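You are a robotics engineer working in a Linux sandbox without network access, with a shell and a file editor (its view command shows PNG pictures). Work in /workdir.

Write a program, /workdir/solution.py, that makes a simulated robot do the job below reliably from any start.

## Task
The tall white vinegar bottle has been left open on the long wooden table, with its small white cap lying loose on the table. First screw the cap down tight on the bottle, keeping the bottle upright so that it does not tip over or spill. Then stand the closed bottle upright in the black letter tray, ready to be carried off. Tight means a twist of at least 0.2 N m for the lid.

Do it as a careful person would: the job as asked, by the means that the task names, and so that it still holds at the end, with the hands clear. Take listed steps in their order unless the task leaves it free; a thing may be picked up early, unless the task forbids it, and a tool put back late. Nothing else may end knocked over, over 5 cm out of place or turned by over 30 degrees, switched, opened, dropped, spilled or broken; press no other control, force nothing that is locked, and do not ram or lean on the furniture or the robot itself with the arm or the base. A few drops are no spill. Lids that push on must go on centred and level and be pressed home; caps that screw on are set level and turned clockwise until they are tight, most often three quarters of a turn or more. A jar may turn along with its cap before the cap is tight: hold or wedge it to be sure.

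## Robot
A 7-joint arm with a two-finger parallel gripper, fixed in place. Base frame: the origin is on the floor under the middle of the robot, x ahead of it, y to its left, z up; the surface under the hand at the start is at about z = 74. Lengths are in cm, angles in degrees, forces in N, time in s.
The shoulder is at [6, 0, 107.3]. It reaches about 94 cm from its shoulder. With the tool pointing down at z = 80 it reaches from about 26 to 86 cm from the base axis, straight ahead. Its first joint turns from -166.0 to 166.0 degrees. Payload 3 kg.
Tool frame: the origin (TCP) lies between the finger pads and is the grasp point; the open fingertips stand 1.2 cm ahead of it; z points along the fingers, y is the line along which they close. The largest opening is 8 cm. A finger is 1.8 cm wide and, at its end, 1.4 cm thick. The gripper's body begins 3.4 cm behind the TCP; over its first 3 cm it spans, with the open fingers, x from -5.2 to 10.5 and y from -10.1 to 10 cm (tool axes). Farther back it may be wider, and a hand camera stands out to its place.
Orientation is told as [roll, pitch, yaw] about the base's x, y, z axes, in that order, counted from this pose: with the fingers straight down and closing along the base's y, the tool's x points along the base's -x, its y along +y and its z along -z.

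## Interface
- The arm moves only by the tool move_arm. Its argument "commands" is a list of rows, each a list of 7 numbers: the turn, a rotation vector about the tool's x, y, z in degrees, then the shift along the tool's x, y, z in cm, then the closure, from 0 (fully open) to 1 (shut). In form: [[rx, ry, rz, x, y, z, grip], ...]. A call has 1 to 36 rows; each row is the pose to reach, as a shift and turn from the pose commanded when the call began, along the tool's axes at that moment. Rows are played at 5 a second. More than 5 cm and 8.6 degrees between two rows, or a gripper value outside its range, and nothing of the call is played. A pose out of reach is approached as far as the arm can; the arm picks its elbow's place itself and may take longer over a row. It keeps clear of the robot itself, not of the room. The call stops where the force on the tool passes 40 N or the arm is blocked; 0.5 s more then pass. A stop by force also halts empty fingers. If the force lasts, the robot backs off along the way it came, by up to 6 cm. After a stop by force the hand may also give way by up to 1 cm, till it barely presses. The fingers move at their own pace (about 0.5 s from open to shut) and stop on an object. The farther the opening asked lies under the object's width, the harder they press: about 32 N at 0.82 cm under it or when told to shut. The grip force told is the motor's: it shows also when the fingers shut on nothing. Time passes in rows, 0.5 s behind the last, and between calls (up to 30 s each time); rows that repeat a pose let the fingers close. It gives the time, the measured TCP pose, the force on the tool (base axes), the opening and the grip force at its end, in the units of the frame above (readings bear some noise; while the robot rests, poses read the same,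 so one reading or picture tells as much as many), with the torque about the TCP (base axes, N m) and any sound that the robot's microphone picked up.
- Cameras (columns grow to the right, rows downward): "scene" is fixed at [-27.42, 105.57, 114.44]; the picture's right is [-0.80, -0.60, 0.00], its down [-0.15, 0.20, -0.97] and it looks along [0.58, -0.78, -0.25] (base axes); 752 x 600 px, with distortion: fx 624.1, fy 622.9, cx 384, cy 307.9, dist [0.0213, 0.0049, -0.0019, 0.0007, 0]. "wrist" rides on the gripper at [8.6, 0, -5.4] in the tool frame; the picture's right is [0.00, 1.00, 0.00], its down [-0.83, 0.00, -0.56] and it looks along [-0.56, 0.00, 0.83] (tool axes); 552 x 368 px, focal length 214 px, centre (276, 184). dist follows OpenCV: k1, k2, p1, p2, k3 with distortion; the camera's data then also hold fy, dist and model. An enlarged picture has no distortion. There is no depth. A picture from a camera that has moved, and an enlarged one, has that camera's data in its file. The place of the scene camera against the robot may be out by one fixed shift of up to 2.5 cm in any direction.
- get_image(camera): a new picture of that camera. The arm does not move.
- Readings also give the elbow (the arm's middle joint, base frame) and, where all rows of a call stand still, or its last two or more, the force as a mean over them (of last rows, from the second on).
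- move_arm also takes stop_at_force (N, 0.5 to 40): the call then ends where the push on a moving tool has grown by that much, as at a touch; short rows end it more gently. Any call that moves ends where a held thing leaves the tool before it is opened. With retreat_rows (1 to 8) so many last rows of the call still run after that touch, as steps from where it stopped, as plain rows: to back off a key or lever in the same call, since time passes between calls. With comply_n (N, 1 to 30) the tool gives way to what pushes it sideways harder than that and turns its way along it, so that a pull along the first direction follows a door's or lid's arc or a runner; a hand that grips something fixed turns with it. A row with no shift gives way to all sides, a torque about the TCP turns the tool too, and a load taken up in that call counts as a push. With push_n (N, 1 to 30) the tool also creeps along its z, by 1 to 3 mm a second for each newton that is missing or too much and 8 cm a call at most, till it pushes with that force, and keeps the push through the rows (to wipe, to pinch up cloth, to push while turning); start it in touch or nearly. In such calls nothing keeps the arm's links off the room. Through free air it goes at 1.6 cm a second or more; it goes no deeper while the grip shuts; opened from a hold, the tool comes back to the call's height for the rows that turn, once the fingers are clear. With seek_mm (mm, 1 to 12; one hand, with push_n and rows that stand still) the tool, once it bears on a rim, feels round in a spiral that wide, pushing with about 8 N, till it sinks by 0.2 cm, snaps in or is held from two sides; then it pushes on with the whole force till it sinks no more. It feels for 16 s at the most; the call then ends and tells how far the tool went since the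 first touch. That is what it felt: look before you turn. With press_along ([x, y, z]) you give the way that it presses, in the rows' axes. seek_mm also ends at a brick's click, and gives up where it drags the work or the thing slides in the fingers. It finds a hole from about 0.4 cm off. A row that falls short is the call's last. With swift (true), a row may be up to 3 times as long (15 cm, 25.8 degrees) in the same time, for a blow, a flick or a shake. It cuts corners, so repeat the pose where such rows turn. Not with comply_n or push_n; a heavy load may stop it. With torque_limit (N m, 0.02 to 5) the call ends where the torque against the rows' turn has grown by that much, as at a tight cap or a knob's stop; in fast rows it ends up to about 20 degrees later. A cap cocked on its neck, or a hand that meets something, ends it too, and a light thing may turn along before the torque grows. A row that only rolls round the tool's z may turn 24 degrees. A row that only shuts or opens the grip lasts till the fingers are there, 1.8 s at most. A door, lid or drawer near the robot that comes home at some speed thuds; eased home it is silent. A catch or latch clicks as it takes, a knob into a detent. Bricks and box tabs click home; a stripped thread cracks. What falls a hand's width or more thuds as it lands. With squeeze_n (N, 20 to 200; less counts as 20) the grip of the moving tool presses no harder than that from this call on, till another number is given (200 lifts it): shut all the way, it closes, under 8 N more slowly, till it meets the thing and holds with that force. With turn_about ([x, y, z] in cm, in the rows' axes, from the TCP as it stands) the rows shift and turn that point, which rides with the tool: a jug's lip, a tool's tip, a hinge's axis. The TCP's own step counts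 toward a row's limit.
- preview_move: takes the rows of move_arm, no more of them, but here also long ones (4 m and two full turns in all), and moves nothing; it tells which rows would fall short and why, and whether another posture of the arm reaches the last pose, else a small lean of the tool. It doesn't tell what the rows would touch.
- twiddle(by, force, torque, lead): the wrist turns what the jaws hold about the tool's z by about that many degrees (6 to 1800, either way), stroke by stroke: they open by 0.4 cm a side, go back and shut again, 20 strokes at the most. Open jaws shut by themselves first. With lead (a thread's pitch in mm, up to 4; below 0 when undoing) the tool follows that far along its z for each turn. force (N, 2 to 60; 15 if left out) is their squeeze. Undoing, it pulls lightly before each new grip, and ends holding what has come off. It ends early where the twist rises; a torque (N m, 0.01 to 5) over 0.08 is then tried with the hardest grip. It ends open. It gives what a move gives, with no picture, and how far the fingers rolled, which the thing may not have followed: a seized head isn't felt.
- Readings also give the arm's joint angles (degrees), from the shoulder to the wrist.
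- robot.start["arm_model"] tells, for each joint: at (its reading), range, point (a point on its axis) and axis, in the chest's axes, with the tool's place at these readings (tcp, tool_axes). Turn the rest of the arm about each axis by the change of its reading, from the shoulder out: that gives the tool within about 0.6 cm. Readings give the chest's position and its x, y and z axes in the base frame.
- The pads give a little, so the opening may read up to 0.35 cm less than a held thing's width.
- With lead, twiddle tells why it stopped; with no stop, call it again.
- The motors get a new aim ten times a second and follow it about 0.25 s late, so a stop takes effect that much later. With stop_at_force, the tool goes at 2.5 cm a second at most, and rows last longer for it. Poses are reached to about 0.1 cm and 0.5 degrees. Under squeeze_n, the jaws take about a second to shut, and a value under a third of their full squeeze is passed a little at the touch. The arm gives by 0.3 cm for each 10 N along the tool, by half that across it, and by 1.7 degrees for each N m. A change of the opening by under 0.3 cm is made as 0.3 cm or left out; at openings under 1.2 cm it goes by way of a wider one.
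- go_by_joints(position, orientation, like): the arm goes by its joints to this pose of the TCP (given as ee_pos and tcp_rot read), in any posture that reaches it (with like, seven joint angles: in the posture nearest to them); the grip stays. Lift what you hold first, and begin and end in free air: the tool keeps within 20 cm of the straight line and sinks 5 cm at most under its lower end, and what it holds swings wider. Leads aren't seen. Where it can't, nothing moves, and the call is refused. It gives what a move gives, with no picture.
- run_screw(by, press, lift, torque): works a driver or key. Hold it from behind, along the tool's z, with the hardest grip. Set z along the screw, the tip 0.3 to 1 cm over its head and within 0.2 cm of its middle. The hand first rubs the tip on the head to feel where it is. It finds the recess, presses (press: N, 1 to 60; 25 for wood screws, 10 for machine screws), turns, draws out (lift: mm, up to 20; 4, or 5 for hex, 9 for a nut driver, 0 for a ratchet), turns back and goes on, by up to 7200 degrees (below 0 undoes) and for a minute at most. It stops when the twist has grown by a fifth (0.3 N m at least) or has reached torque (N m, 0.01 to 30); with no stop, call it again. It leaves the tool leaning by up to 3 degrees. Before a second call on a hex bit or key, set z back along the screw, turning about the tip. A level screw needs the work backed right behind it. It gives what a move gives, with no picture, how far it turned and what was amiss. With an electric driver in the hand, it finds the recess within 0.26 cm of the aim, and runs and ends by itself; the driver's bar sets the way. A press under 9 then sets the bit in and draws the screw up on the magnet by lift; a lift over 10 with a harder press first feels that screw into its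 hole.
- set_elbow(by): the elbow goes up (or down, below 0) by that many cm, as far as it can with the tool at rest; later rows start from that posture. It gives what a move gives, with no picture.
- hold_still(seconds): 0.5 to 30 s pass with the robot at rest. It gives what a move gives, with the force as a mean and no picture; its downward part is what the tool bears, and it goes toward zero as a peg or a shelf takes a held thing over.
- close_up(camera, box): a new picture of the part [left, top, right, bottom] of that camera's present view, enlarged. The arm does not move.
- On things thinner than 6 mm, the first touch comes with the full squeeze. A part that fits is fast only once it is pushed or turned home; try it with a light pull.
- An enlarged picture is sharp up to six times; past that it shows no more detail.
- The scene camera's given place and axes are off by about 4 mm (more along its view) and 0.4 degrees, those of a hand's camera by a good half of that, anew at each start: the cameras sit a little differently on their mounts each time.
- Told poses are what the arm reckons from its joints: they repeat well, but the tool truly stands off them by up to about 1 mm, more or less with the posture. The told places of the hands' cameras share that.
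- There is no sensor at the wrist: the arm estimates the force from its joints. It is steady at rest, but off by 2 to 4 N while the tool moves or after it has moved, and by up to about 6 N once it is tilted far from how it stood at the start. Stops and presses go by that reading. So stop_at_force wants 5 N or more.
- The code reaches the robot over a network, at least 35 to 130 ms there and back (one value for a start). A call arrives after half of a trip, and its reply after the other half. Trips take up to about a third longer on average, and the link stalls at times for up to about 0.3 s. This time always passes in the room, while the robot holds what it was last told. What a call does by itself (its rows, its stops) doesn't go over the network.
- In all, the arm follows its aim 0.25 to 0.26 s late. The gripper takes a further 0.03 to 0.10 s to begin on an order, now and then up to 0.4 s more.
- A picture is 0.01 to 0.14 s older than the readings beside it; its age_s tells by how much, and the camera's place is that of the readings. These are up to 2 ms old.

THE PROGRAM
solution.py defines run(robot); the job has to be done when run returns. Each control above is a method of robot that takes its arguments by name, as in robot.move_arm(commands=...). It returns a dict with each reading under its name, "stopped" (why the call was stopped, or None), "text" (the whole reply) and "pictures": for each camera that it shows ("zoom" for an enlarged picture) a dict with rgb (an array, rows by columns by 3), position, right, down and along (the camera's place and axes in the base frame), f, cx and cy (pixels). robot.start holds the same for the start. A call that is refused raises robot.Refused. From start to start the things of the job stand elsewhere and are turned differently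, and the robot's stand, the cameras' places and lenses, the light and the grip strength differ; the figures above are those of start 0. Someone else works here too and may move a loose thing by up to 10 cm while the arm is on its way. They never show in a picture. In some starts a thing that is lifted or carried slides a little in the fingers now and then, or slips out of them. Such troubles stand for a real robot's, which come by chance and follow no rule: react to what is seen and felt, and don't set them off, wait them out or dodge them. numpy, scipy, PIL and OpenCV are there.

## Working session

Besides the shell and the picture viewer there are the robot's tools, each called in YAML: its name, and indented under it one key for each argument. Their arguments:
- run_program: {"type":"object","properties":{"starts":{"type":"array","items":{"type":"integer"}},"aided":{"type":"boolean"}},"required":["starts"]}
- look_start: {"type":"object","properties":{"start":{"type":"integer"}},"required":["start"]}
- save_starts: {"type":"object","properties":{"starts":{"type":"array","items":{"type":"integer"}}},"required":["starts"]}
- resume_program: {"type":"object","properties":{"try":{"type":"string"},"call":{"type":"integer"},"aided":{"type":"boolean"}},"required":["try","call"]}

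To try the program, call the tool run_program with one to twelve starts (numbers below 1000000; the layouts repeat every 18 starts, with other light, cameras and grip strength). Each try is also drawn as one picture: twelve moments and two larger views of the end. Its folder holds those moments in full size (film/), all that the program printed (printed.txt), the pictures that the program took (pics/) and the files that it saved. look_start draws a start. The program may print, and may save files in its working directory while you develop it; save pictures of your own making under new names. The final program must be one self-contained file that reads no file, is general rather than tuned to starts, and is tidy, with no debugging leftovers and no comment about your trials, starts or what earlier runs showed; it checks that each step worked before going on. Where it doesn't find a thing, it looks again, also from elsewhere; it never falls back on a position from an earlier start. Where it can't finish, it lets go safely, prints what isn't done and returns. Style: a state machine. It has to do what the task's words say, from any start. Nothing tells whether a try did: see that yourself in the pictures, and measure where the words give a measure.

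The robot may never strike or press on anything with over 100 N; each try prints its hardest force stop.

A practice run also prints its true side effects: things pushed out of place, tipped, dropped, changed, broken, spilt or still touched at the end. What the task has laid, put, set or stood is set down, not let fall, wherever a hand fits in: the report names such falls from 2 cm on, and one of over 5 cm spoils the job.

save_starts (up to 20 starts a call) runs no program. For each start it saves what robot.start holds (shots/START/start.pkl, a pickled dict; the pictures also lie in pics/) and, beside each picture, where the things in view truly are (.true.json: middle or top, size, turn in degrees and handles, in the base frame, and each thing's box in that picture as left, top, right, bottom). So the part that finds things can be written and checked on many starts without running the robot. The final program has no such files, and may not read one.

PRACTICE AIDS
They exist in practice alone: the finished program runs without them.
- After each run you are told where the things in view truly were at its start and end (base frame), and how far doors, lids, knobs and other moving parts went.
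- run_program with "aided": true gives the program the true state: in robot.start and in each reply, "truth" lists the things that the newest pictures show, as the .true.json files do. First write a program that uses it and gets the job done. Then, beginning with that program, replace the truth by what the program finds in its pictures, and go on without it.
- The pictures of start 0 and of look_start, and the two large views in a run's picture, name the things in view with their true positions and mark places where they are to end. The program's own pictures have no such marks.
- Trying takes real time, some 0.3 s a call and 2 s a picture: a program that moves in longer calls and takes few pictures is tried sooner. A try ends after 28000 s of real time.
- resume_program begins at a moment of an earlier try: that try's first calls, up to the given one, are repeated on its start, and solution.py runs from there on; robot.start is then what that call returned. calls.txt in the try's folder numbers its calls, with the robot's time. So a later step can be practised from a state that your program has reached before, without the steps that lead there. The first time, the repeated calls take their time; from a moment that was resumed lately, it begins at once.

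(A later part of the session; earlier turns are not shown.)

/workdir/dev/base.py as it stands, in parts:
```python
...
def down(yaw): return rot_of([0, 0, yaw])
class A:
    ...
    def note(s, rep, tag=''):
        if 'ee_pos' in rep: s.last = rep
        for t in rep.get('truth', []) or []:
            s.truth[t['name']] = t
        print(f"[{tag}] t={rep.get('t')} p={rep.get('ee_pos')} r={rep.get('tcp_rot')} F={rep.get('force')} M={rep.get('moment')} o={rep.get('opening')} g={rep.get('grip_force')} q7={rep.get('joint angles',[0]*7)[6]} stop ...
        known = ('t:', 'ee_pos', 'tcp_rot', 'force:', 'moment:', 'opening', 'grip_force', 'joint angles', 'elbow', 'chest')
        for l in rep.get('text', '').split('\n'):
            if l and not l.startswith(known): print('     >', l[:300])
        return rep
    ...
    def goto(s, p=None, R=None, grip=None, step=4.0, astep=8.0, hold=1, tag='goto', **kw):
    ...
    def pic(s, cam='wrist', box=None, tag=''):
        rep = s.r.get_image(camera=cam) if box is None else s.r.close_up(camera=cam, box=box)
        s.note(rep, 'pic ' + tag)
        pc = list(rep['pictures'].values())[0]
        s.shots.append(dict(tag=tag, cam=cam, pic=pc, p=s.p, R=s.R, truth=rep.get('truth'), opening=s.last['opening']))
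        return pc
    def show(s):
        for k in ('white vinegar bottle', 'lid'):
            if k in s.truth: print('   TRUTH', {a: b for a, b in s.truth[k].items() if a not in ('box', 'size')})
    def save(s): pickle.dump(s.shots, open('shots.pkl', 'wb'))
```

run_program:
  starts: [0]
  aided: true

```text
start 0: the program ran to its end; ended at 34 s after 34 calls; force stops 0; side effects: vinegar/cap is still touched; picture: runs/002_start0/film.png
truly, at the start (base frame, cm): white vinegar bottle middle [12.3, 34.1, 86.6], turned -58.0 degrees; outgoing tray middle [14.3, 64.5, 77.0], turned -45.0 degrees; lid middle [43.1, 17.7, 74.8], turned -45.0 degrees; contract middle [55.3, 27.0, 74.2], turned 43.0 degrees
truly, at the end (base frame, cm): white vinegar bottle middle [12.3, 34.2, 86.6], turned -58.0 degrees; outgoing tray middle [14.3, 64.5, 77.0], turned -45.0 degrees; lid middle [12.3, 34.2, 99.0], turned -65.0 degrees; letter middle [29.1, 44.7, 74.1], turned -48.0 degrees; letter middle [39.4, 54.9, 74.1], turned -43.0 degrees
ttle', 'centre': [12.3, 34.2, 86.7], 'yaw': -58.0, 'tilt': 0, 'foot_top_z': [74.0, 99.3]}
   TRUTH {'name': 'lid', 'centre': [12.3, 34.2, 99.1], 'yaw': 54.0, 'tilt': 0, 'foot_top_z': [98.3, 99.9]}
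[rows] t=27.8 p=[12.32, 34.17, 99.73] r=[0.0, -0.4, 70.2] F=[-0.2, -3.4, 9.8] M=[0.23, -0.12, 0.0] o=3.49 g=26.0 q7=-1.8 stop=None pics=[]
     > joints allow a turn about the tool's z of: [140.0, -260.0]
[pic ] t=None p=None r=None F=None M=None o=None g=None q7=0 stop=None pics=['zoom']
     > 2.49 times; it has an f, cx and cy of its own
   TRUTH {'name': 'white vinegar bottle', 'centre': [12.3, 34.2, 86.7], 'yaw': -58.0, 'tilt': 0, 'foot_top_z': [74.0, 99.3]}
   TRUTH {'name': 'lid', 'centre': [12.3, 34.2, 99.1], 'yaw': 24.0, 'tilt': 0, 'foot_top_z': [98.3, 99.9]}
[rows] t=29.7 p=[12.33, 34.21, 99.7] r=[0.0, -0.3, 39.8] F=[-0.1, -3.2, 10.9] M=[0.07, -0.02, 0.02] o=3.49 g=25.7 q7=25.3 stop=None pics=[]
     > joints allow a turn about the tool's z of: [110.0, -290.0]
[pic ] t=None p=None r=None F=None M=None o=None g=None q7=0 stop=None pics=['zoom']
     > 2.49 times; it has an f, cx and cy of its own
   TRUTH {'name': 'white vinegar bottle', 'centre': [12.3, 34.2, 86.7], 'yaw': -58.0, 'tilt': 0, 'foot_top_z': [74.0, 99.3]}
   TRUTH {'name': 'lid', 'centre': [12.3, 34.2, 99.0], 'yaw': -6.0, 'tilt': 0, 'foot_top_z': [98.2, 99.8]}
[rows] t=31.7 p=[12.26, 34.19, 99.67] r=[0.1, -0.3, 10.1] F=[-0.5, -4.2, 8.1] M=[0.05, 0.06, 0.06] o=3.49 g=25.9 q7=51.6 stop=None pics=[]
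     > joints allow a turn about the tool's z of: [80.0, -320.0]
[pic ] t=None p=None r=None F=None M=None o=None g=None q7=0 stop=None pics=['zoom']
     > 2.49 times; it has an f, cx and cy of its own
   TRUTH {'name': 'white vinegar bottle', 'centre': [12.3, 34.2, 86.7], 'yaw': -58.0, 'tilt': 0, 'foot_top_z': [74.0, 99.3]}
   TRUTH {'name': 'lid', 'centre': [12.3, 34.2, 99.0], 'yaw': -36.0, 'tilt': 0, 'foot_top_z': [98.2, 99.8]}
[rows] t=33.6 p=[12.26, 34.19, 99.63] r=[0.2, -0.2, -19.8] F=[0.9, -1.8, 10.5] M=[0.01, -0.03, 0.04] o=3.49 g=26.0 q7=77.8 stop=None pics=[]
     > joints allow a turn about the tool's z of: [50.0, -350.0]
[pic ] t=None p=None r=None F=None M=None o=None g=None q7=0 stop=None pics=['zoom']
     > 2.49 times; it has an f, cx and cy of its own
   TRUTH {'name': 'white vinegar bottle', 'centre': [12.3, 34.2, 86.6], 'yaw': -58.0, 'tilt': 0, 'foot_top_z': [74.0, 99.3]}
   TRUTH {'name': 'lid', 'centre': [12.3, 34.2, 99.0], 'yaw': -65.0, 'tilt': 0, 'foot_top_z': [98.2, 99.8]}
```

```bash
cd /workdir; ls -R runs/002_start0 | head -80; cut -c1-260 runs/002_start0/printed.txt | head -90; cat runs/002_start0/calls.txt | cut -c1-150 | head -20
```

```text
runs/002_start0:
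calls.txt
film
film.png
pics
printed.txt
shots.pkl
solution.py

runs/002_start0/film:
00_0s.png
01_6s.png
02_6s.png
03_14s.png
04_14s.png
05_14s.png
06_21s.png
07_21s.png
08_26s.png
09_32s.png
10_32s.png
11_34s.png

runs/002_start0/pics:
000_scene.json
000_scene.png
000_wrist.json
000_wrist.png
002_wrist.json
002_wrist.png
004_wrist.json
004_wrist.png
007_wrist.json
007_wrist.png
008_zoom.json
008_zoom.png
011_wrist.json
011_wrist.png
012_zoom.json
012_zoom.png
015_wrist.json
015_wrist.png
016_scene.json
016_scene.png
018_wrist.json
018_wrist.png
019_zoom.json
019_zoom.png
023_zoom.json
023_zoom.png
024_zoom.json
024_zoom.png
027_zoom.json
027_zoom.png
030_zoom.json
030_zoom.png
032_zoom.json
032_zoom.png
034_zoom.json
034_zoom.png
037_zoom.json
037_zoom.png
039_zoom.json
039_zoom.png
[start] t=0.0 p=[45.67, 18.83, 116.15] r=[0.0, 0.0, 0.0] F=[0.0, 0.0, 0.0] M=[0.0, 0.0, 0.0] o=7.99 g=0.1 q7=24.5 stop=None pics=['scene', 'wrist']
[{'name': 'white vinegar bottle', 'centre': [12.3, 34.1, 86.6], 'size': [8.0, 8.0, 25.3], 'yaw': -58.0, 'tilt': 0, 'foot_top_z': [74.0, 99.3]}, {'name': 'outgoing tray', 'centre': [14.3, 64.5, 77.0], 'size': [25.6, 34.0, 6.0], 'yaw': -45.0, 'tilt': 0, 'foot_to
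['Refused', 'start']
[goto] t=2.2 p=[43.06, 17.73, 89.96] r=[0.0, 0.0, 0.0] F=[0.3, -1.7, 1.2] M=[0.19, 0.09, 0.04] o=7.99 g=0.0 q7=25.1 stop=None pics=[]
     > joints allow a turn about the tool's z of: [90.0, -230.0]
[pic ] t=None p=None r=None F=None M=None o=None g=None q7=0 stop=None pics=['wrist']
     > taken
   TRUTH {'name': 'white vinegar bottle', 'centre': [12.3, 34.1, 86.6], 'yaw': -58.0, 'tilt': 0, 'foot_top_z': [74.0, 99.3]}
   TRUTH {'name': 'lid', 'centre': [43.1, 17.7, 74.8], 'yaw': -45.0, 'tilt': 0, 'foot_top_z': [74.0, 75.6]}
[goto] t=3.7 p=[43.12, 17.63, 79.04] r=[0.0, 0.0, 0.0] F=[1.0, -1.6, 0.2] M=[0.15, 0.19, -0.02] o=5.62 g=0.0 q7=28.1 stop=None pics=[]
     > joints allow a turn about the tool's z of: [140.0, -280.0]
[pic ] t=None p=None r=None F=None M=None o=None g=None q7=0 stop=None pics=['wrist']
     > taken
   TRUTH {'name': 'white vinegar bottle', 'centre': [12.3, 34.1, 86.6], 'yaw': -58.0, 'tilt': 0, 'foot_top_z': [74.0, 99.3]}
   TRUTH {'name': 'lid', 'centre': [43.1, 17.7, 74.8], 'yaw': -45.0, 'tilt': 0, 'foot_top_z': [74.0, 75.6]}
[goto] t=6.1 p=[43.12, 17.75, 75.47] r=[0.0, 0.0, 0.0] F=[1.5, -1.7, 1.8] M=[0.18, 0.2, 0.09] o=5.62 g=0.1 q7=29.1 stop=None pics=[]
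     > joints allow a turn about the tool's z of: [140.0, -280.0]
[pic ] t=None p=None r=None F=None M=None o=None g=None q7=0 stop=None pics=['wrist']
     > taken
[pic ] t=None p=None r=None F=None M=None o=None g=None q7=0 stop=None pics=['zoom']
     > 2.07 times; it has an f, cx and cy of its own
[rows] t=8.1 p=[43.12, 17.74, 75.48] r=[0.0, 0.0, 0.0] F=[1.6, -1.5, 1.7] M=[0.17, 0.2, 0.1] o=3.49 g=26.3 q7=29.1 stop=None pics=[]
     > mean force: [1.51, -1.65, 1.76]
     > joints allow a turn about the tool's z of: [140.0, -280.0]
[goto] t=10.6 p=[43.01, 17.7, 106.01] r=[0.0, 0.0, 0.0] F=[-1.3, -0.9, 2.2] M=[0.05, -0.12, 0.06] o=3.49 g=25.9 q7=24.3 stop=None pics=[]
     > joints allow a turn about the tool's z of: [100.0, -280.0]
[pic ] t=None p=None r=None F=None M=None o=None g=None q7=0 stop=None pics=['wrist']
     > taken
[pic ] t=None p=None r=None F=None M=None o=None g=None q7=0 stop=None pics=['zoom']
     > 3.68 times; it has an f, cx and cy of its own
   TRUTH {'name': 'white vinegar bottle', 'centre': [12.3, 34.1, 86.6], 'yaw': -58.0, 'tilt': 0, 'foot_top_z': [74.0, 99.3]}
   TRUTH {'name': 'lid', 'centre': [43.0, 17.7, 105.3], 'yaw': -45.0, 'tilt': 0, 'foot_top_z': [104.5, 106.1]}
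[goto] t=14.0 p=[12.39, 34.07, 106.01] r=[0.2, 0.0, 80.2] F=[1.2, -2.2, 1.4] M=[0.22, 0.15, -0.08] o=3.49 g=25.6 q7=-11.5 stop=None pics=[]
     > joints allow a turn about the tool's z of: [150.0, -260.0]
[pic ] t=None p=None r=None F=None M=None o=None g=None q7=0 stop=None pics=['wrist']
     > taken
[pic ] t=None p=None r=None F=None M=None o=None g=None q7=0 stop=None pics=['scene']
     > taken
   TRUTH {'name': 'white vinegar bottle', 'centre': [12.3, 34.1, 86.6], 'yaw': -58.0, 'tilt': 0, 'foot_top_z': [74.0, 99.3]}
   TRUTH {'name': 'lid', 'centre': [12.4, 34.1, 105.3], 'yaw': 35.0, 'tilt': 0, 'foot_top_z': [104.5, 106.1]}
[goto] t=17.1 p=[12.33, 34.13, 101.98] r=[0.2, 0.2, 159.6] F=[1.2, -2.1, 2.1] M=[0.18, 0.16, 0.08] o=3.49 g=26.0 q7=-81.6 stop=None pics=[]
     > joints allow a turn about the tool's z of: [230.0, -180.0]
[pic ] t=None p=None r=None F=None M=None o=None g=None q7=0 stop=None pics=['wrist']
     > taken
[pic ] t=None p=None r=None F=None M=None o=None g=None q7=0 stop=None pics=['zoom']
     > 2.30 times; it has an f, cx and cy of its own
   TRUTH {'name': 'white vinegar bottle', 'centre': [12.3, 34.1, 86.6], 'yaw': -58.0, 'tilt': 0, 'foot_top_z': [74.0, 99.3]}
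   TRUTH {'name': 'lid', 'centre': [12.3, 34.2, 101.3], 'yaw': 114.0, 'tilt': 0, 'foot_top_z': [100.5, 102.1]}
[goto] t=18.4 p=[12.25, 34.08, 101.33] r=[-0.5, 0.1, 160.0] F=[-1.0, 1.1, 0.3] M=[-0.07, -0.09, 0.07] o=3.49 g=26.5 q7=-81.9 stop=None pics=[]
     > joints allow a turn about the tool's z of: [230.0, -180.0]
[rows] t=20.7 p=[12.25, 34.1, 100.78] r=[-0.4, 0.1, 160.0] F=[-0.3, 0.2, 1.0] M=[-0.03, 0.0, 0.05] o=3.49 g=26.2 q7=-81.9 stop=stopped in row 9: the force on the tool changed by as much as was asked; the commanded pose now lies on the row's line, as far along 
     > joints allow a turn about the tool's z of: [230.0, -180.0]
     > stopped in row 9: the force on the tool changed by as much as was asked; the commanded pose now lies on the row's line, as far along as the tool got
[pic ] t=None p=None r=None F=None M=None o=None g=None q7=0 stop=None pics=['zoom']
     > 2.30 times; it has an f, cx and cy of its own
[pic ] t=None p=None r=None F=None M=None o=None g=None q7=0 stop=None pics=['zoom']
     > 5.98 times; it has an f, cx and cy of its own
   TRUTH {'name': 'white vinegar bottle', 'centre': [12.3, 34.1, 86.6], 'yaw': -57.0, 'tilt': 0, 'foot_top_z': [74.0, 99.3]}
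   TRUTH {'name': 'lid', 'centre': [12.2, 34.1, 100.1], 'yaw': 115.0, 'tilt': 1, 'foot_top_z': [99.3, 100.9]}
[hold] t=22.0 p=[12.25, 34.1, 100.78] r=[-0.5, 0.1, 160.0] F=[-0.2, 0.1, 0.7] M=[-0.03, 0.01, 0.05] o=3.49 g=25.7 q7=-82.0 stop=None pics=[]
     > mean force: [-0.15, 0.02, 0.72]
[rows] t=23.9 p=[12.33, 34.13, 99.79] r=[-0.1, -0.3, 129.8] F=[0.1, -1.3, 8.6] M=[-0.07, 0.09, 0.1] o=3.49 g=25.8 q7=-55.3 stop=None pics=[]
     > joints allow a turn about the tool's z of: [200.0, -200.0]
[pic ] t=None p=None r=None F=None M=None o=None g=None q7=0 stop=None pics=['zoom']
     > 2.49 times; it has an f, cx and cy of its own
   TRUTH {'name': 'white vinegar bottle', 'centre': [12.3, 34.2, 86.6], 'yaw': -58.0, 'tilt': 0, 'foot_top_z': [74.0, 99.3]}
   TRUTH {'name': 'lid', 'centre': [12.3, 34.2, 99.1], 'yaw': 84.0, 'tilt': 0, 'foot_top_z': [98.3, 99.9]}
[rows] t=25.8 p=[12.29, 34.15, 99.76] r=[-0.1, -0.4, 100.1] F=[0.6, -2.5, 9.3] M=[-0.07, 0.09, -0.02] o=3.49 g=25.3 q7=-28.4 stop=None pics=[]
     > joints allow a turn about the tool's z of: [170.0, -230.0]
[pic ] t=None p=None r=None F=None M=None o=None g=None q7=0 stop=None pics=['zoom']
     > 2.49 times; it has an f, cx and cy of its own
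   TRUTH {'name': 'white vinegar bottle', 'centre': [12.3, 34.2, 86.7], 'yaw': -58.0, 'tilt': 0, 'foot_top_z': [74.0, 99.3]}
   TRUTH {'name': 'lid', 'centre': [12.3, 34.2, 99.1], 'yaw': 54.0, 'tilt': 0, 'foot_top_z': [98.3, 99.9]}
[rows] t=27.8 p=[12.32, 34.17, 99.73] r=[0.0, -0.4, 70.2] F=[-0.2, -3.4, 9.8] M=[0.23, -0.12, 0.0] o=3.49 g=26.0 q7=-1.8 stop=None pics=[]
     > joints allow a turn about the tool's z of: [140.0, -260.0]
[pic ] t=None p=None r=None F=None M=None o=None g=None q7=0 stop=None pics=['zoom']
     > 2.49 times; it has an f, cx and cy of its own
   TRUTH {'name': 'white vinegar bottle', 'centre': [12.3, 34.2, 86.7], 'yaw': -58.0, 'tilt': 0, 'foot_top_z': [74.0, 99.3]}
   TRUTH {'name': 'lid', 'centre': [12.3, 34.2, 99.1], 'yaw': 24.0, 'tilt': 0, 'foot_top_z': [98.3, 99.9]}
[rows] t=29.7 p=[12.33, 34.21, 99.7] r=[0.0, -0.3, 39.8] F=[-0.1, -3.2, 10.9] M=[0.07, -0.02, 0.02] o=3.49 g=25.7 q7=25.3 stop=None pics=[]
     > joints allow a turn about the tool's z of: [110.0, -290.0]
[pic ] t=None p=None r=None F=None M=None o=None g=None q7=0 stop=None pics=['zoom']
     > 2.49 times; it has an f, cx and cy of its own
   TRUTH {'name': 'white vinegar bottle', 'centre': [12.3, 34.2, 86.7], 'yaw': -58.0, 'tilt': 0, 'foot_top_z': [74.0, 99.3]}
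   TRUTH {'name': 'lid', 'centre': [12.3, 34.2, 99.0], 'yaw': -6.0, 'tilt': 0, 'foot_top_z': [98.2, 99.8]}
[rows] t=31.7 p=[12.26, 34.19, 99.67] r=[0.1, -0.3, 10.1] F=[-0.5, -4.2, 8.1] M=[0.05, 0.06, 0.06] o=3.49 g=25.9 q7=51.6 stop=None pics=[]
     > joints allow a turn about the tool's z of: [80.0, -320.0]
[pic ] t=None p=None r=None F=None M=None o=None g=None q7=0 stop=None pics=['zoom']
     > 2.49 times; it has an f, cx and cy of its own
   TRUTH {'name': 'white vinegar bottle', 'centre': [12.3, 34.2, 86.7], 'yaw': -58.0, 'tilt': 0, 'foot_top_z': [74.0, 99.3]}
1 2.2 s move_arm
2 2.3 s get_image
3 3.7 s move_arm
4 3.8 s get_image
5 6.1 s move_arm
6 6.2 s get_image
7 6.3 s close_up
8 8.1 s move_arm
9 10.6 s move_arm
10 10.9 s get_image
11 11.0 s close_up
12 14.0 s move_arm
13 14.1 s get_image
14 14.3 s get_image
15 17.1 s move_arm
16 17.2 s get_image
17 17.3 s close_up
18 18.4 s move_arm
19 20.7 s move_arm
20 20.8 s close_up
```

View /workdir/runs/002_start0/film.png

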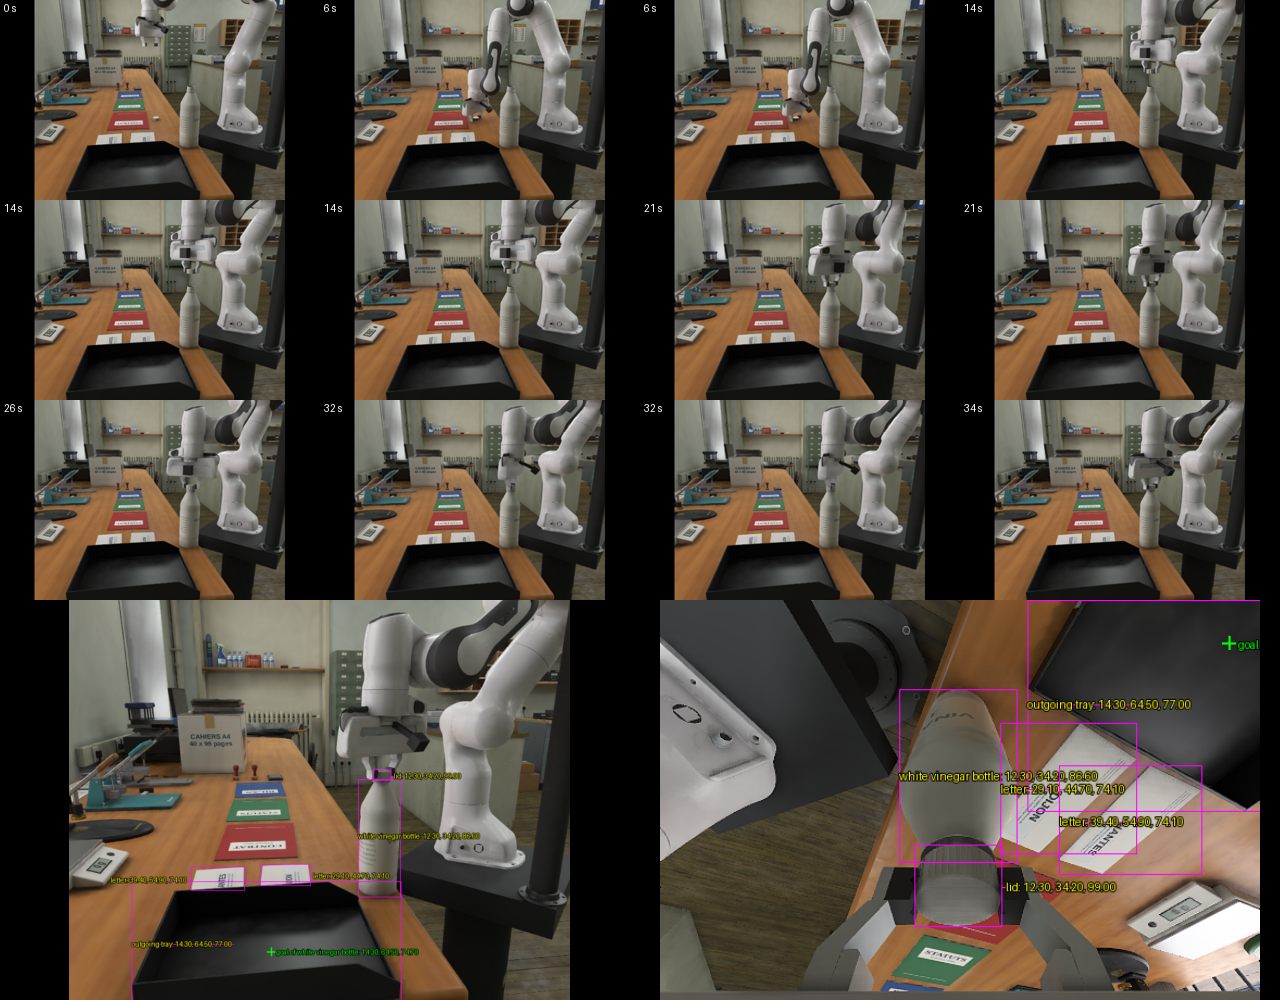

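```bash
cd /workdir; cat > dev/sheet.py <<'EOF'
import sys
from PIL import Image, ImageDraw
def sheet(files, out, cols=3, w=552, h=400):
    rows=(len(files)+cols-1)//cols
    im=Image.new('RGB',(cols*w,rows*h))
    for i,f in enumerate(files):
        a=Image.open(f).convert('RGB') if isinstance(f,str) else Image.fromarray(f)
        s=min(w/a.width,h/a.height); a=a.resize((int(a.width*s),int(a.height*s)),Image.BICUBIC)
        if isinstance(f,str): ImageDraw.Draw(a).text((3,3),'/'.join(f.split('/')[-3:]),fill=(255,255,0))
        im.paste(a,(w*(i%cols),h*(i//cols)))
    im.save(out)
if __name__=='__main__':
    sheet(sys.argv[3:],sys.argv[1],int(sys.argv[2]))
EOF
cd runs/002_start0/pics; python3 ../../../dev/sheet.py /tmp/s.png 3 002_wrist.png 004_wrist.png 007_wrist.png 008_zoom.png 011_wrist.png 012_zoom.png 015_wrist.png 018_wrist.png 019_zoom.png 023_zoom.png 024_zoom.png 039_zoom.png; cat 012_zoom.json 019_zoom.json; python3 -c "
from PIL import Image
for f in ['012_zoom','019_zoom','024_zoom','008_zoom']: print(Image.open(f+'.png').size)"
```

```text
{"position": [34.47, 17.68, 111.42], "right": [-0.0005, 1.0, -0.0003], "down": [0.8267, 0.0006, 0.5627], "along": [0.5627, 0.0001, -0.8267], "f": 789.4, "cx": 276.0, "cy": -206.1, "age_s": 0.042}{"position": [20.37, 31.16, 107.45], "right": [-0.3488, -0.9372, 0.0041], "down": [-0.7764, 0.2915, 0.5587], "along": [-0.5248, 0.1917, -0.8293], "f": 493.4, "cx": 276.0, "cy": -36.8, "age_s": 0.029}(552, 368)
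(552, 368)
(752, 599)
(552, 368)
```

View /tmp/s.png

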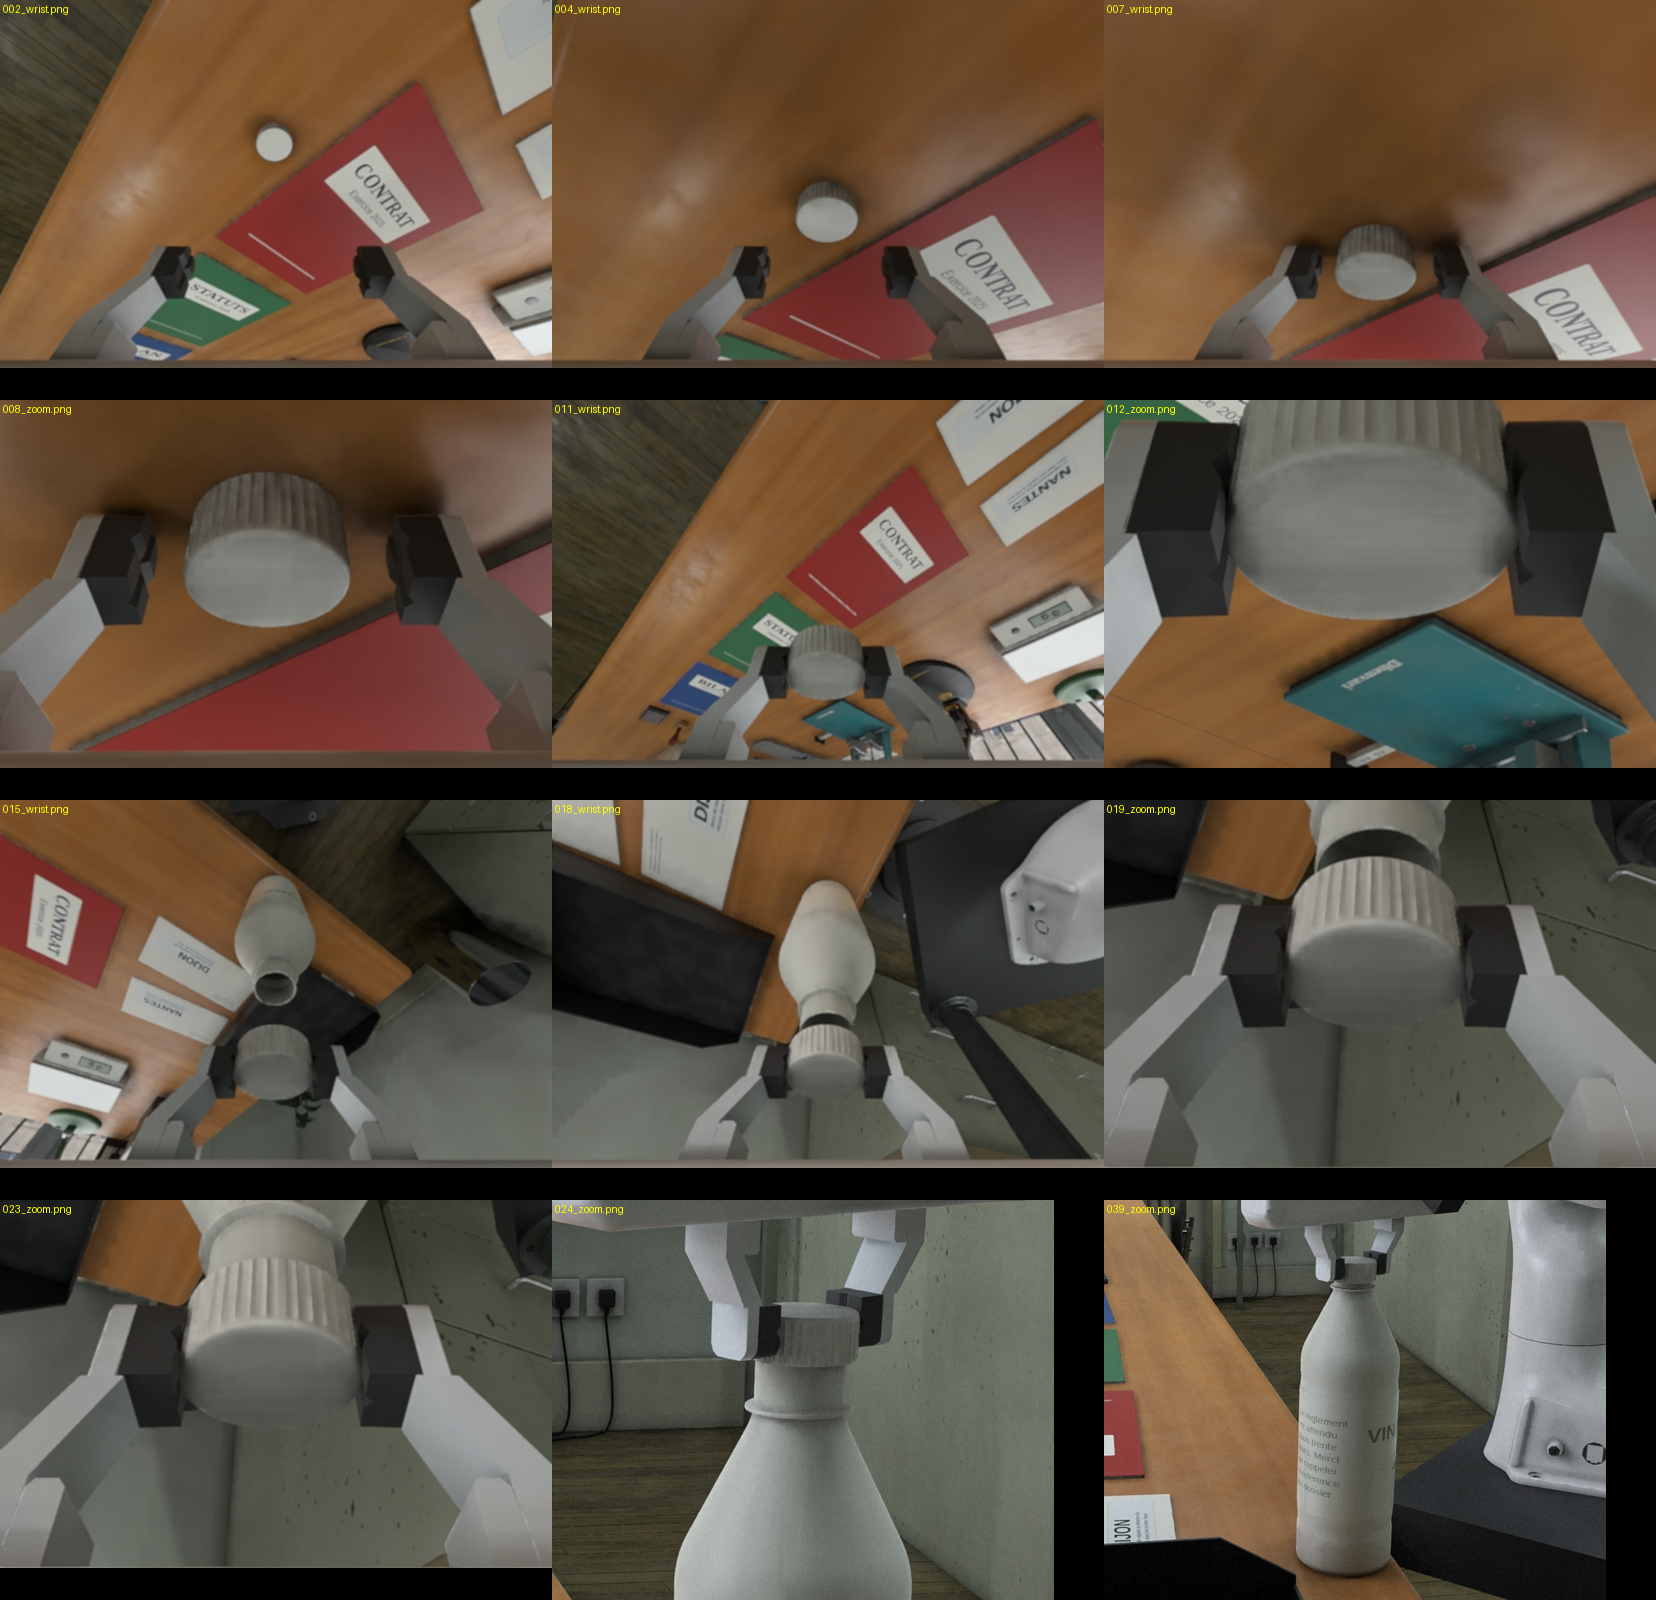

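```bash
cd /workdir; tail -4 runs/002_start0/calls.txt; cat > dev/e2.py <<'EOF'
def run(robot):
    a = A(robot); a.grip = 1
    for i in range(6):
        a.rows([[0, 0, 0, 0, 0, 0, 0.4]] * 3)
        a.rows([[0, 0, -20 * k, 0, 0, 0, 0.4] for k in range(1, 7)])
        a.rows([[0, 0, 0, 0, 0, 0, 1]] * 3, squeeze_n=40)
        for j in range(4):
            rep = a.rows([[0, 0, 5 * k, 0, 0, 0, 1] for k in range(1, 7)], push_n=10, torque_limit=0.6)
            a.pic('scene', [420, 220, 520, 460]); a.show()
            if rep['stopped']: break
        if rep['stopped']: break
    a.save()
EOF
sed -i "s/if l and not l.startswith(known)/if l and not l.startswith(known + ('joints allow', 'taken')) and 'times; it has' not in l/; s/^        print(f\"\[{tag}\]/        if 'ee_pos' in rep: print(f\"[{tag}]/" dev/base.py; cat dev/base.py dev/e2.py > solution.py
```

```text
31 31.7 s move_arm
32 31.8 s close_up
33 33.6 s move_arm
34 33.7 s close_up
```

resume_program:
  try: "002_start0"
  call: 33
  aided: true

```text
start 0: the program ran to its end; ended at 113 s after 66 calls; force stops 0; side effects: vinegar is still touched; vinegar/cap is still touched; picture: runs/003_start0/film.png
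truly, at the start (base frame, cm): white vinegar bottle middle [12.3, 34.1, 86.6], turned -58.0 degrees; outgoing tray middle [14.3, 64.5, 77.0], turned -45.0 degrees; lid middle [43.1, 17.7, 74.8], turned -45.0 degrees; contract middle [55.3, 27.0, 74.2], turned 43.0 degrees
truly, at the end (base frame, cm): white vinegar bottle middle [12.4, 34.2, 86.7], turned 26.0 degrees; outgoing tray middle [14.3, 64.5, 77.0], turned -45.0 degrees; lid middle [12.3, 34.2, 98.9], turned -71.0 degrees; letter middle [29.1, 44.7, 74.1], turned -48.0 degrees; letter middle [39.4, 54.9, 74.1], turned -43.0 degrees
'foot_top_z': [74.0, 99.3]}
   TRUTH {'name': 'lid', 'centre': [12.4, 34.2, 98.9], 'yaw': 79.0, 'tilt': 0, 'foot_top_z': [98.1, 99.7]}
[rows] t=99.7 p=[12.34, 34.21, 98.22] r=[0.1, -0.2, -19.8] F=[1.3, -0.1, 10.0] M=[-0.38, 0.12, 0.16] o=3.56 g=32.1 q7=77.0 stop=None pics=[]
   TRUTH {'name': 'white vinegar bottle', 'centre': [12.4, 34.2, 86.7], 'yaw': 146.0, 'tilt': 0, 'foot_top_z': [74.0, 99.3]}
   TRUTH {'name': 'lid', 'centre': [12.4, 34.2, 98.9], 'yaw': 49.0, 'tilt': 0, 'foot_top_z': [98.1, 99.7]}
[rows] t=101.6 p=[12.34, 34.21, 98.22] r=[0.0, -0.2, -19.8] F=[0.5, -0.4, 0.3] M=[0.05, 0.09, 0.08] o=4.86 g=0.1 q7=77.1 stop=None pics=[]
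     > mean force: [0.58, -0.21, 0.45]
[rows] t=103.5 p=[12.26, 34.08, 97.79] r=[0.0, -0.1, 100.5] F=[-0.9, -3.8, 0.5] M=[0.35, -0.03, 0.05] o=4.86 g=0.0 q7=-30.1 stop=None pics=[]
[rows] t=104.9 p=[12.31, 34.13, 98.07] r=[-0.2, -0.3, 100.4] F=[-0.4, -4.5, 4.2] M=[0.26, 0.04, 0.04] o=3.64 g=30.7 q7=-30.1 stop=None pics=[]
     > mean force: [0.36, -3.71, 3.88]
[rows] t=106.7 p=[12.35, 34.27, 98.31] r=[0.0, -0.6, 70.4] F=[-0.6, -1.0, 8.2] M=[0.1, -0.07, 0.08] o=3.46 g=32.5 q7=-3.2 stop=None pics=[]
   TRUTH {'name': 'white vinegar bottle', 'centre': [12.3, 34.3, 86.6], 'yaw': 116.0, 'tilt': 0, 'foot_top_z': [74.0, 99.3]}
   TRUTH {'name': 'lid', 'centre': [12.3, 34.3, 98.9], 'yaw': 19.0, 'tilt': 0, 'foot_top_z': [98.1, 99.7]}
[rows] t=108.6 p=[12.3, 34.2, 98.31] r=[0.0, -0.5, 40.3] F=[0.1, -0.2, 10.3] M=[-0.08, 0.03, 0.09] o=3.46 g=32.0 q7=23.9 stop=None pics=[]
   TRUTH {'name': 'white vinegar bottle', 'centre': [12.3, 34.2, 86.6], 'yaw': 86.0, 'tilt': 0, 'foot_top_z': [74.0, 99.3]}
   TRUTH {'name': 'lid', 'centre': [12.3, 34.2, 98.9], 'yaw': -11.0, 'tilt': 0, 'foot_top_z': [98.1, 99.7]}
[rows] t=110.7 p=[12.3, 34.13, 98.32] r=[0.1, -0.5, 10.4] F=[2.5, -1.6, 10.1] M=[-0.21, -0.09, 0.03] o=3.46 g=31.6 q7=50.4 stop=None pics=[]
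   TRUTH {'name': 'white vinegar bottle', 'centre': [12.3, 34.2, 86.7], 'yaw': 56.0, 'tilt': 0, 'foot_top_z': [74.0, 99.3]}
   TRUTH {'name': 'lid', 'centre': [12.3, 34.2, 98.9], 'yaw': -41.0, 'tilt': 0, 'foot_top_z': [98.1, 99.7]}
[rows] t=112.9 p=[12.29, 34.21, 98.33] r=[0.1, -0.3, -19.6] F=[0.1, -3.1, 11.1] M=[0.01, -0.1, -0.04] o=3.46 g=31.5 q7=76.8 stop=None pics=[]
   TRUTH {'name': 'white vinegar bottle', 'centre': [12.4, 34.2, 86.7], 'yaw': 26.0, 'tilt': 0, 'foot_top_z': [74.0, 99.3]}
   TRUTH {'name': 'lid', 'centre': [12.3, 34.2, 98.9], 'yaw': -71.0, 'tilt': 0, 'foot_top_z': [98.1, 99.7]}
```

```bash
cd /workdir; cut -c1-160 runs/003_start0/printed.txt | sed "s/'name': //; s/white vinegar //; s/'foot_top_z'.*//" | head -75
```

```text
[start] t=33.6 p=[12.27, 34.17, 99.63] r=[0.2, -0.2, -19.8] F=[0.9, -1.8, 10.5] M=[0.01, -0.03, 0.04] o=3.49 g=25.9 q7=77.8 stop=None pics=[]
[rows] t=35.9 p=[12.27, 34.17, 99.64] r=[0.1, -0.1, -19.7] F=[-0.4, -0.9, 0.1] M=[0.18, 0.0, 0.02] o=4.79 g=0.0 q7=77.7 stop=None pics=[]
     > mean force: [-0.43, -0.88, 0.0]
[rows] t=37.7 p=[12.34, 34.14, 99.28] r=[-0.1, -0.3, 100.6] F=[-0.4, -1.3, 0.6] M=[0.14, 0.03, -0.08] o=4.79 g=0.0 q7=-29.3 stop=None pics=[]
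[rows] t=39.3 p=[12.31, 34.12, 99.25] r=[-0.2, -0.1, 100.4] F=[-0.4, -1.2, -0.2] M=[0.16, 0.08, -0.06] o=3.49 g=31.7 q7=-29.0 stop=None pics=[]
     > mean force: [-0.37, -1.21, -0.07]
[rows] t=41.1 p=[12.28, 34.14, 99.23] r=[-0.1, -0.4, 70.1] F=[0.0, -3.5, 8.6] M=[0.11, 0.1, 0.14] o=3.49 g=32.3 q7=-1.9 stop=None pics=[]
   TRUTH {'bottle', 'centre': [12.3, 34.2, 86.7], 'yaw': -58.0, 'tilt': 0, 
   TRUTH {'lid', 'centre': [12.3, 34.2, 98.9], 'yaw': -96.0, 'tilt': 0, 
[rows] t=43.1 p=[12.26, 34.14, 99.2] r=[-0.1, -0.4, 40.3] F=[-0.9, -3.7, 7.8] M=[0.14, -0.07, 0.03] o=3.49 g=32.0 q7=24.8 stop=None pics=[]
   TRUTH {'bottle', 'centre': [12.3, 34.2, 86.7], 'yaw': -59.0, 'tilt': 0, 
   TRUTH {'lid', 'centre': [12.3, 34.2, 98.9], 'yaw': -126.0, 'tilt': 0, 
[rows] t=45.0 p=[12.31, 34.26, 99.18] r=[0.0, -0.4, 10.2] F=[2.1, -2.9, 8.4] M=[0.33, -0.1, 0.15] o=3.49 g=31.7 q7=51.5 stop=None pics=[]
   TRUTH {'bottle', 'centre': [12.4, 34.3, 86.7], 'yaw': -66.0, 'tilt': 0, 
   TRUTH {'lid', 'centre': [12.4, 34.3, 98.9], 'yaw': -156.0, 'tilt': 0, 
[rows] t=47.0 p=[12.3, 34.16, 99.14] r=[0.1, -0.2, -19.8] F=[-0.6, -2.9, 10.7] M=[0.02, 0.16, -0.02] o=3.49 g=32.7 q7=77.6 stop=None pics=[]
   TRUTH {'bottle', 'centre': [12.4, 34.1, 86.6], 'yaw': -92.0, 'tilt': 0, 
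   TRUTH {'lid', 'centre': [12.4, 34.1, 98.9], 'yaw': 175.0, 'tilt': 0, 
[rows] t=49.4 p=[12.3, 34.15, 99.14] r=[0.1, -0.2, -19.9] F=[0.5, -1.4, 0.2] M=[0.16, 0.12, -0.06] o=4.79 g=0.1 q7=77.7 stop=None pics=[]
     > mean force: [0.51, -1.48, 0.19]
[rows] t=51.2 p=[12.25, 34.11, 98.81] r=[-0.2, -0.4, 100.4] F=[1.2, -1.2, 1.2] M=[0.23, 0.13, -0.04] o=4.79 g=0.0 q7=-29.4 stop=None pics=[]
[rows] t=52.6 p=[12.32, 34.1, 98.77] r=[-0.1, -0.3, 100.1] F=[0.2, -3.4, 1.0] M=[0.44, 0.02, -0.02] o=3.49 g=31.9 q7=-29.2 stop=None pics=[]
     > mean force: [-0.12, -2.19, 1.58]
[rows] t=54.5 p=[12.32, 34.12, 98.77] r=[0.0, -0.6, 70.6] F=[-0.4, -1.9, 10.8] M=[0.03, -0.06, 0.16] o=3.49 g=31.7 q7=-2.8 stop=None pics=[]
   TRUTH {'bottle', 'centre': [12.3, 34.1, 86.6], 'yaw': -121.0, 'tilt': 0, 
   TRUTH {'lid', 'centre': [12.3, 34.1, 98.9], 'yaw': 145.0, 'tilt': 0, 
[rows] t=56.4 p=[12.31, 34.25, 98.77] r=[0.1, -0.6, 40.4] F=[1.3, 0.3, 9.5] M=[0.06, 0.06, 0.11] o=3.49 g=31.7 q7=24.3 stop=None pics=[]
   TRUTH {'bottle', 'centre': [12.3, 34.2, 86.7], 'yaw': -150.0, 'tilt': 0, 
   TRUTH {'lid', 'centre': [12.3, 34.2, 98.9], 'yaw': 115.0, 'tilt': 0, 
[rows] t=58.3 p=[12.26, 34.2, 98.77] r=[0.1, -0.4, 10.3] F=[1.4, -1.9, 7.9] M=[0.01, 0.03, 0.02] o=3.49 g=31.9 q7=51.1 stop=None pics=[]
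   TRUTH {'bottle', 'centre': [12.3, 34.2, 86.7], 'yaw': -180.0, 'tilt': 0, 
   TRUTH {'lid', 'centre': [12.3, 34.2, 98.9], 'yaw': 85.0, 'tilt': 0, 
[rows] t=60.5 p=[12.26, 34.16, 98.79] r=[0.2, -0.3, -19.8] F=[0.5, -5.1, 10.0] M=[0.1, 0.01, 0.03] o=3.49 g=32.2 q7=77.5 stop=None pics=[]
   TRUTH {'bottle', 'centre': [12.3, 34.2, 86.7], 'yaw': 150.0, 'tilt': 0, 
   TRUTH {'lid', 'centre': [12.3, 34.2, 98.9], 'yaw': 55.0, 'tilt': 0, 
[rows] t=62.9 p=[12.26, 34.16, 98.79] r=[0.2, -0.2, -19.8] F=[0.8, -2.4, 1.7] M=[0.29, 0.08, 0.03] o=4.79 g=0.1 q7=77.5 stop=None pics=[]
     > mean force: [0.9, -2.28, 1.62]
[rows] t=64.7 p=[12.28, 34.12, 98.47] r=[0.1, -0.4, 100.4] F=[-1.1, -0.2, 1.5] M=[-0.04, -0.04, 0.05] o=4.79 g=0.0 q7=-29.7 stop=None pics=[]
[rows] t=66.1 p=[12.28, 34.13, 98.47] r=[0.1, -0.4, 100.2] F=[-1.1, 0.0, 1.8] M=[-0.01, -0.05, 0.1] o=3.53 g=32.1 q7=-29.6 stop=None pics=[]
     > mean force: [-1.09, -0.06, 1.83]
[rows] t=67.9 p=[12.28, 34.24, 98.45] r=[0.1, -0.4, 70.2] F=[-1.7, -0.4, 9.4] M=[-0.08, -0.24, -0.03] o=3.53 g=31.9 q7=-2.6 stop=None pics=[]
   TRUTH {'bottle', 'centre': [12.3, 34.3, 86.6], 'yaw': 120.0, 'tilt': 0, 
   TRUTH {'lid', 'centre': [12.3, 34.3, 98.9], 'yaw': 25.0, 'tilt': 0, 
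[rows] t=69.9 p=[12.35, 34.2, 98.48] r=[0.1, -0.6, 40.4] F=[1.8, -1.7, 8.6] M=[0.35, 0.15, 0.01] o=3.53 g=32.0 q7=24.1 stop=None pics=[]
   TRUTH {'bottle', 'centre': [12.4, 34.2, 86.7], 'yaw': 92.0, 'tilt': 0, 
   TRUTH {'lid', 'centre': [12.4, 34.2, 98.9], 'yaw': -5.0, 'tilt': 0, 
[rows] t=71.8 p=[12.28, 34.27, 98.45] r=[0.1, -0.4, 10.4] F=[-1.0, -1.9, 11.7] M=[0.24, -0.1, -0.02] o=3.53 g=32.0 q7=50.9 stop=None pics=[]
   TRUTH {'bottle', 'centre': [12.3, 34.3, 86.6], 'yaw': 62.0, 'tilt': 0, 
   TRUTH {'lid', 'centre': [12.3, 34.3, 98.9], 'yaw': -35.0, 'tilt': 0, 
[rows] t=73.8 p=[12.36, 34.19, 98.47] r=[0.3, -0.2, -19.7] F=[1.8, -0.7, 9.5] M=[-0.13, -0.05, 0.11] o=3.53 g=32.0 q7=77.2 stop=None pics=[]
   TRUTH {'bottle', 'centre': [12.4, 34.2, 86.7], 'yaw': 32.0, 'tilt': 0, 
   TRUTH {'lid', 'centre': [12.4, 34.2, 98.9], 'yaw': -65.0, 'tilt': 0, 
[rows] t=75.7 p=[12.36, 34.19, 98.47] r=[0.3, -0.2, -19.7] F=[1.4, -3.0, 2.1] M=[0.24, 0.17, 0.06] o=4.82 g=0.1 q7=77.2 stop=None pics=[]
     > mean force: [1.51, -2.89, 2.08]
[rows] t=77.7 p=[12.25, 34.15, 98.12] r=[-0.3, -0.3, 100.6] F=[0.6, -2.0, 0.7] M=[0.26, 0.08, 0.02] o=4.82 g=0.0 q7=-29.8 stop=None pics=[]
[rows] t=79.1 p=[12.32, 34.17, 98.27] r=[-0.1, -0.3, 100.2] F=[2.1, -1.8, 3.5] M=[0.21, 0.07, -0.02] o=3.56 g=31.4 q7=-29.6 stop=None pics=[]
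     > mean force: [1.79, -1.94, 3.18]
[rows] t=80.9 p=[12.3, 34.2, 98.27] r=[0.0, -0.6, 70.4] F=[-0.7, -1.2, 11.8] M=[0.19, -0.07, 0.05] o=3.56 g=31.8 q7=-2.9 stop=None pics=[]
   TRUTH {'bottle', 'centre': [12.3, 34.2, 86.7], 'yaw': 1.0, 'tilt': 0, 
   TRUTH {'lid', 'centre': [12.3, 34.2, 98.9], 'yaw': -96.0, 'tilt': 0, 
[rows] t=82.8 p=[12.33, 34.23, 98.27] r=[0.0, -0.4, 40.3] F=[-1.8, -0.1, 7.2] M=[0.19, -0.13, 0.15] o=3.56 g=31.8 q7=24.1 stop=None pics=[]
   TRUTH {'bottle', 'centre': [12.3, 34.2, 86.7], 'yaw': -30.0, 'tilt': 0, 
   TRUTH {'lid', 'centre': [12.3, 34.2, 98.9], 'yaw': -126.0, 'tilt': 0, 
[rows] t=84.9 p=[12.29, 34.18, 98.28] r=[0.2, -0.4, 10.2] F=[-0.1, -1.7, 8.9] M=[-0.1, -0.08, 0.03] o=3.56 g=32.0 q7=50.8 stop=None pics=[]
   TRUTH {'bottle', 'centre': [12.3, 34.2, 86.7], 'yaw': -60.0, 'tilt': 0, 
   TRUTH {'lid', 'centre': [12.3, 34.2, 98.9], 'yaw': -156.0, 'tilt': 0, 
[rows] t=86.8 p=[12.31, 34.21, 98.27] r=[0.0, -0.2, -19.7] F=[-2.5, -2.7, 11.3] M=[-0.06, -0.16, 0.0] o=3.56 g=31.7 q7=77.1 stop=None pics=[]
   TRUTH {'bottle', 'centre': [12.3, 34.2, 86.7], 'yaw': -90.0, 'tilt': 0, 
   TRUTH {'lid', 'centre': [12.3, 34.2, 98.9], 'yaw': 174.0, 'tilt': 0, 
[rows] t=88.8 p=[12.31, 34.21, 98.27] r=[0.0, -0.2, -19.7] F=[-0.5, -1.3, -1.3] M=[0.18, -0.03, -0.03] o=4.75 g=0.1 q7=77.1 stop=None pics=[]
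     > mean force: [-0.49, -1.23, -1.22]
[rows] t=90.6 p=[12.31, 34.11, 97.84] r=[0.0, -0.3, 100.7] F=[0.9, -1.8, 0.1] M=[0.19, 0.19, 0.01] o=4.75 g=0.1 q7=-30.3 stop=None pics=[]
[rows] t=92.0 p=[12.32, 34.16, 98.2] r=[-0.1, -0.5, 100.2] F=[0.7, -2.3, 6.8] M=[0.18, 0.29, -0.05] o=3.56 g=31.8 q7=-29.9 stop=None pics=[]
     > mean force: [0.42, -2.38, 5.88]
[rows] t=93.8 p=[12.34, 34.2, 98.2] r=[0.0, -0.6, 70.6] F=[-1.4, 0.5, 10.0] M=[-0.22, 0.1, -0.05] o=3.56 g=31.8 q7=-3.2 stop=None pics=[]
```

```bash
cd /workdir; grep -n "" runs/003_start0/calls.txt | sed -n 30,62p | tr '\n' ';'; cat > dev/e3.py <<'EOF'
def run(robot):
    a = A(robot); a.grip = 1
    def rel():
        a.pic('scene', [420, 220, 520, 460]); b = a.truth['white vinegar bottle']; l = a.truth['lid']
        print('    bottle yaw', b['yaw'], 'rel', (l['yaw'] - b['yaw'] + 180) % 360 - 180, b['centre'], l['centre'], b['tilt'])
    z = 99.4
    for push in (10, 20, 30, 30):
        a.rows([[0, 0, 0, 0, 0, 0, 0.4]] * 3)
        a.goto([12.3, 34.15, z], down(100), astep=8)
        a.goto([12.3, 34.15, z], down(100), astep=8)
        a.rows([[0, 0, 0, 0, 0, 0, 1]] * 3, squeeze_n=200)
        a.rows([[0, 0, 0, 0, 0, 0, 1]] * 6, push_n=push, tag=f'push {push}')
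        rel()
        for j in range(6):
            rep = a.rows([[0, 0, 3 * k, 0, 0, 0, 1] for k in range(1, 6)], push_n=push)
            rel()
        a.note(robot.hold_still(seconds=0.5), 'hold')
        a.note(robot.hold_still(seconds=2), 'hold')
    a.rows([[0, 0, 0, 0, 0, 0, 0.4]] * 3)
    a.goto([12.3, 34.15, z], down(60), astep=8)
    a.rows([[0, 0, 0, 0, 0, 0, 1]] * 3, squeeze_n=200)
    a.note(robot.hold_still(seconds=1), 'hold')
    a.goto([12.3, 34.15, z + 2], down(60), step=0.5)
    a.note(robot.hold_still(seconds=1), 'hold'); rel()
    a.goto([12.3, 34.15, z], down(60), step=0.5)
    a.note(robot.hold_still(seconds=1), 'hold'); rel()
    a.rows([[0, 0, 0, 0, 0, 0, 0.2]] * 3)
    a.goto([12.3, 34.15, z + 8], down(60))
    a.save()
EOF
cat dev/base.py dev/e3.py > solution.py
```

```text
30:30 29.8 s close_up;31:31 31.7 s move_arm;32:32 31.8 s close_up;33:33 33.6 s move_arm;34:34 35.9 s move_arm;35:35 37.7 s move_arm;36:36 39.3 s move_arm;37:37 41.1 s move_arm;38:38 41.2 s close_up;39:39 43.1 s move_arm;40:40 43.2 s close_up;41:41 45.0 s move_arm;42:42 45.1 s close_up;43:43 47.0 s move_arm;44:44 47.1 s close_up;45:45 49.4 s move_arm;46:46 51.2 s move_arm;47:47 52.6 s move_arm;48:48 54.5 s move_arm;49:49 54.6 s close_up;50:50 56.4 s move_arm;51:51 56.5 s close_up;52:52 58.3 s move_arm;53:53 58.5 s close_up;54:54 60.5 s move_arm;55:55 60.6 s close_up;56:56 62.9 s move_arm;57:57 64.7 s move_arm;58:58 66.1 s move_arm;59:59 67.9 s move_arm;60:60 68.0 s close_up;61:61 69.9 s move_arm;62:62 70.0 s close_up;
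```

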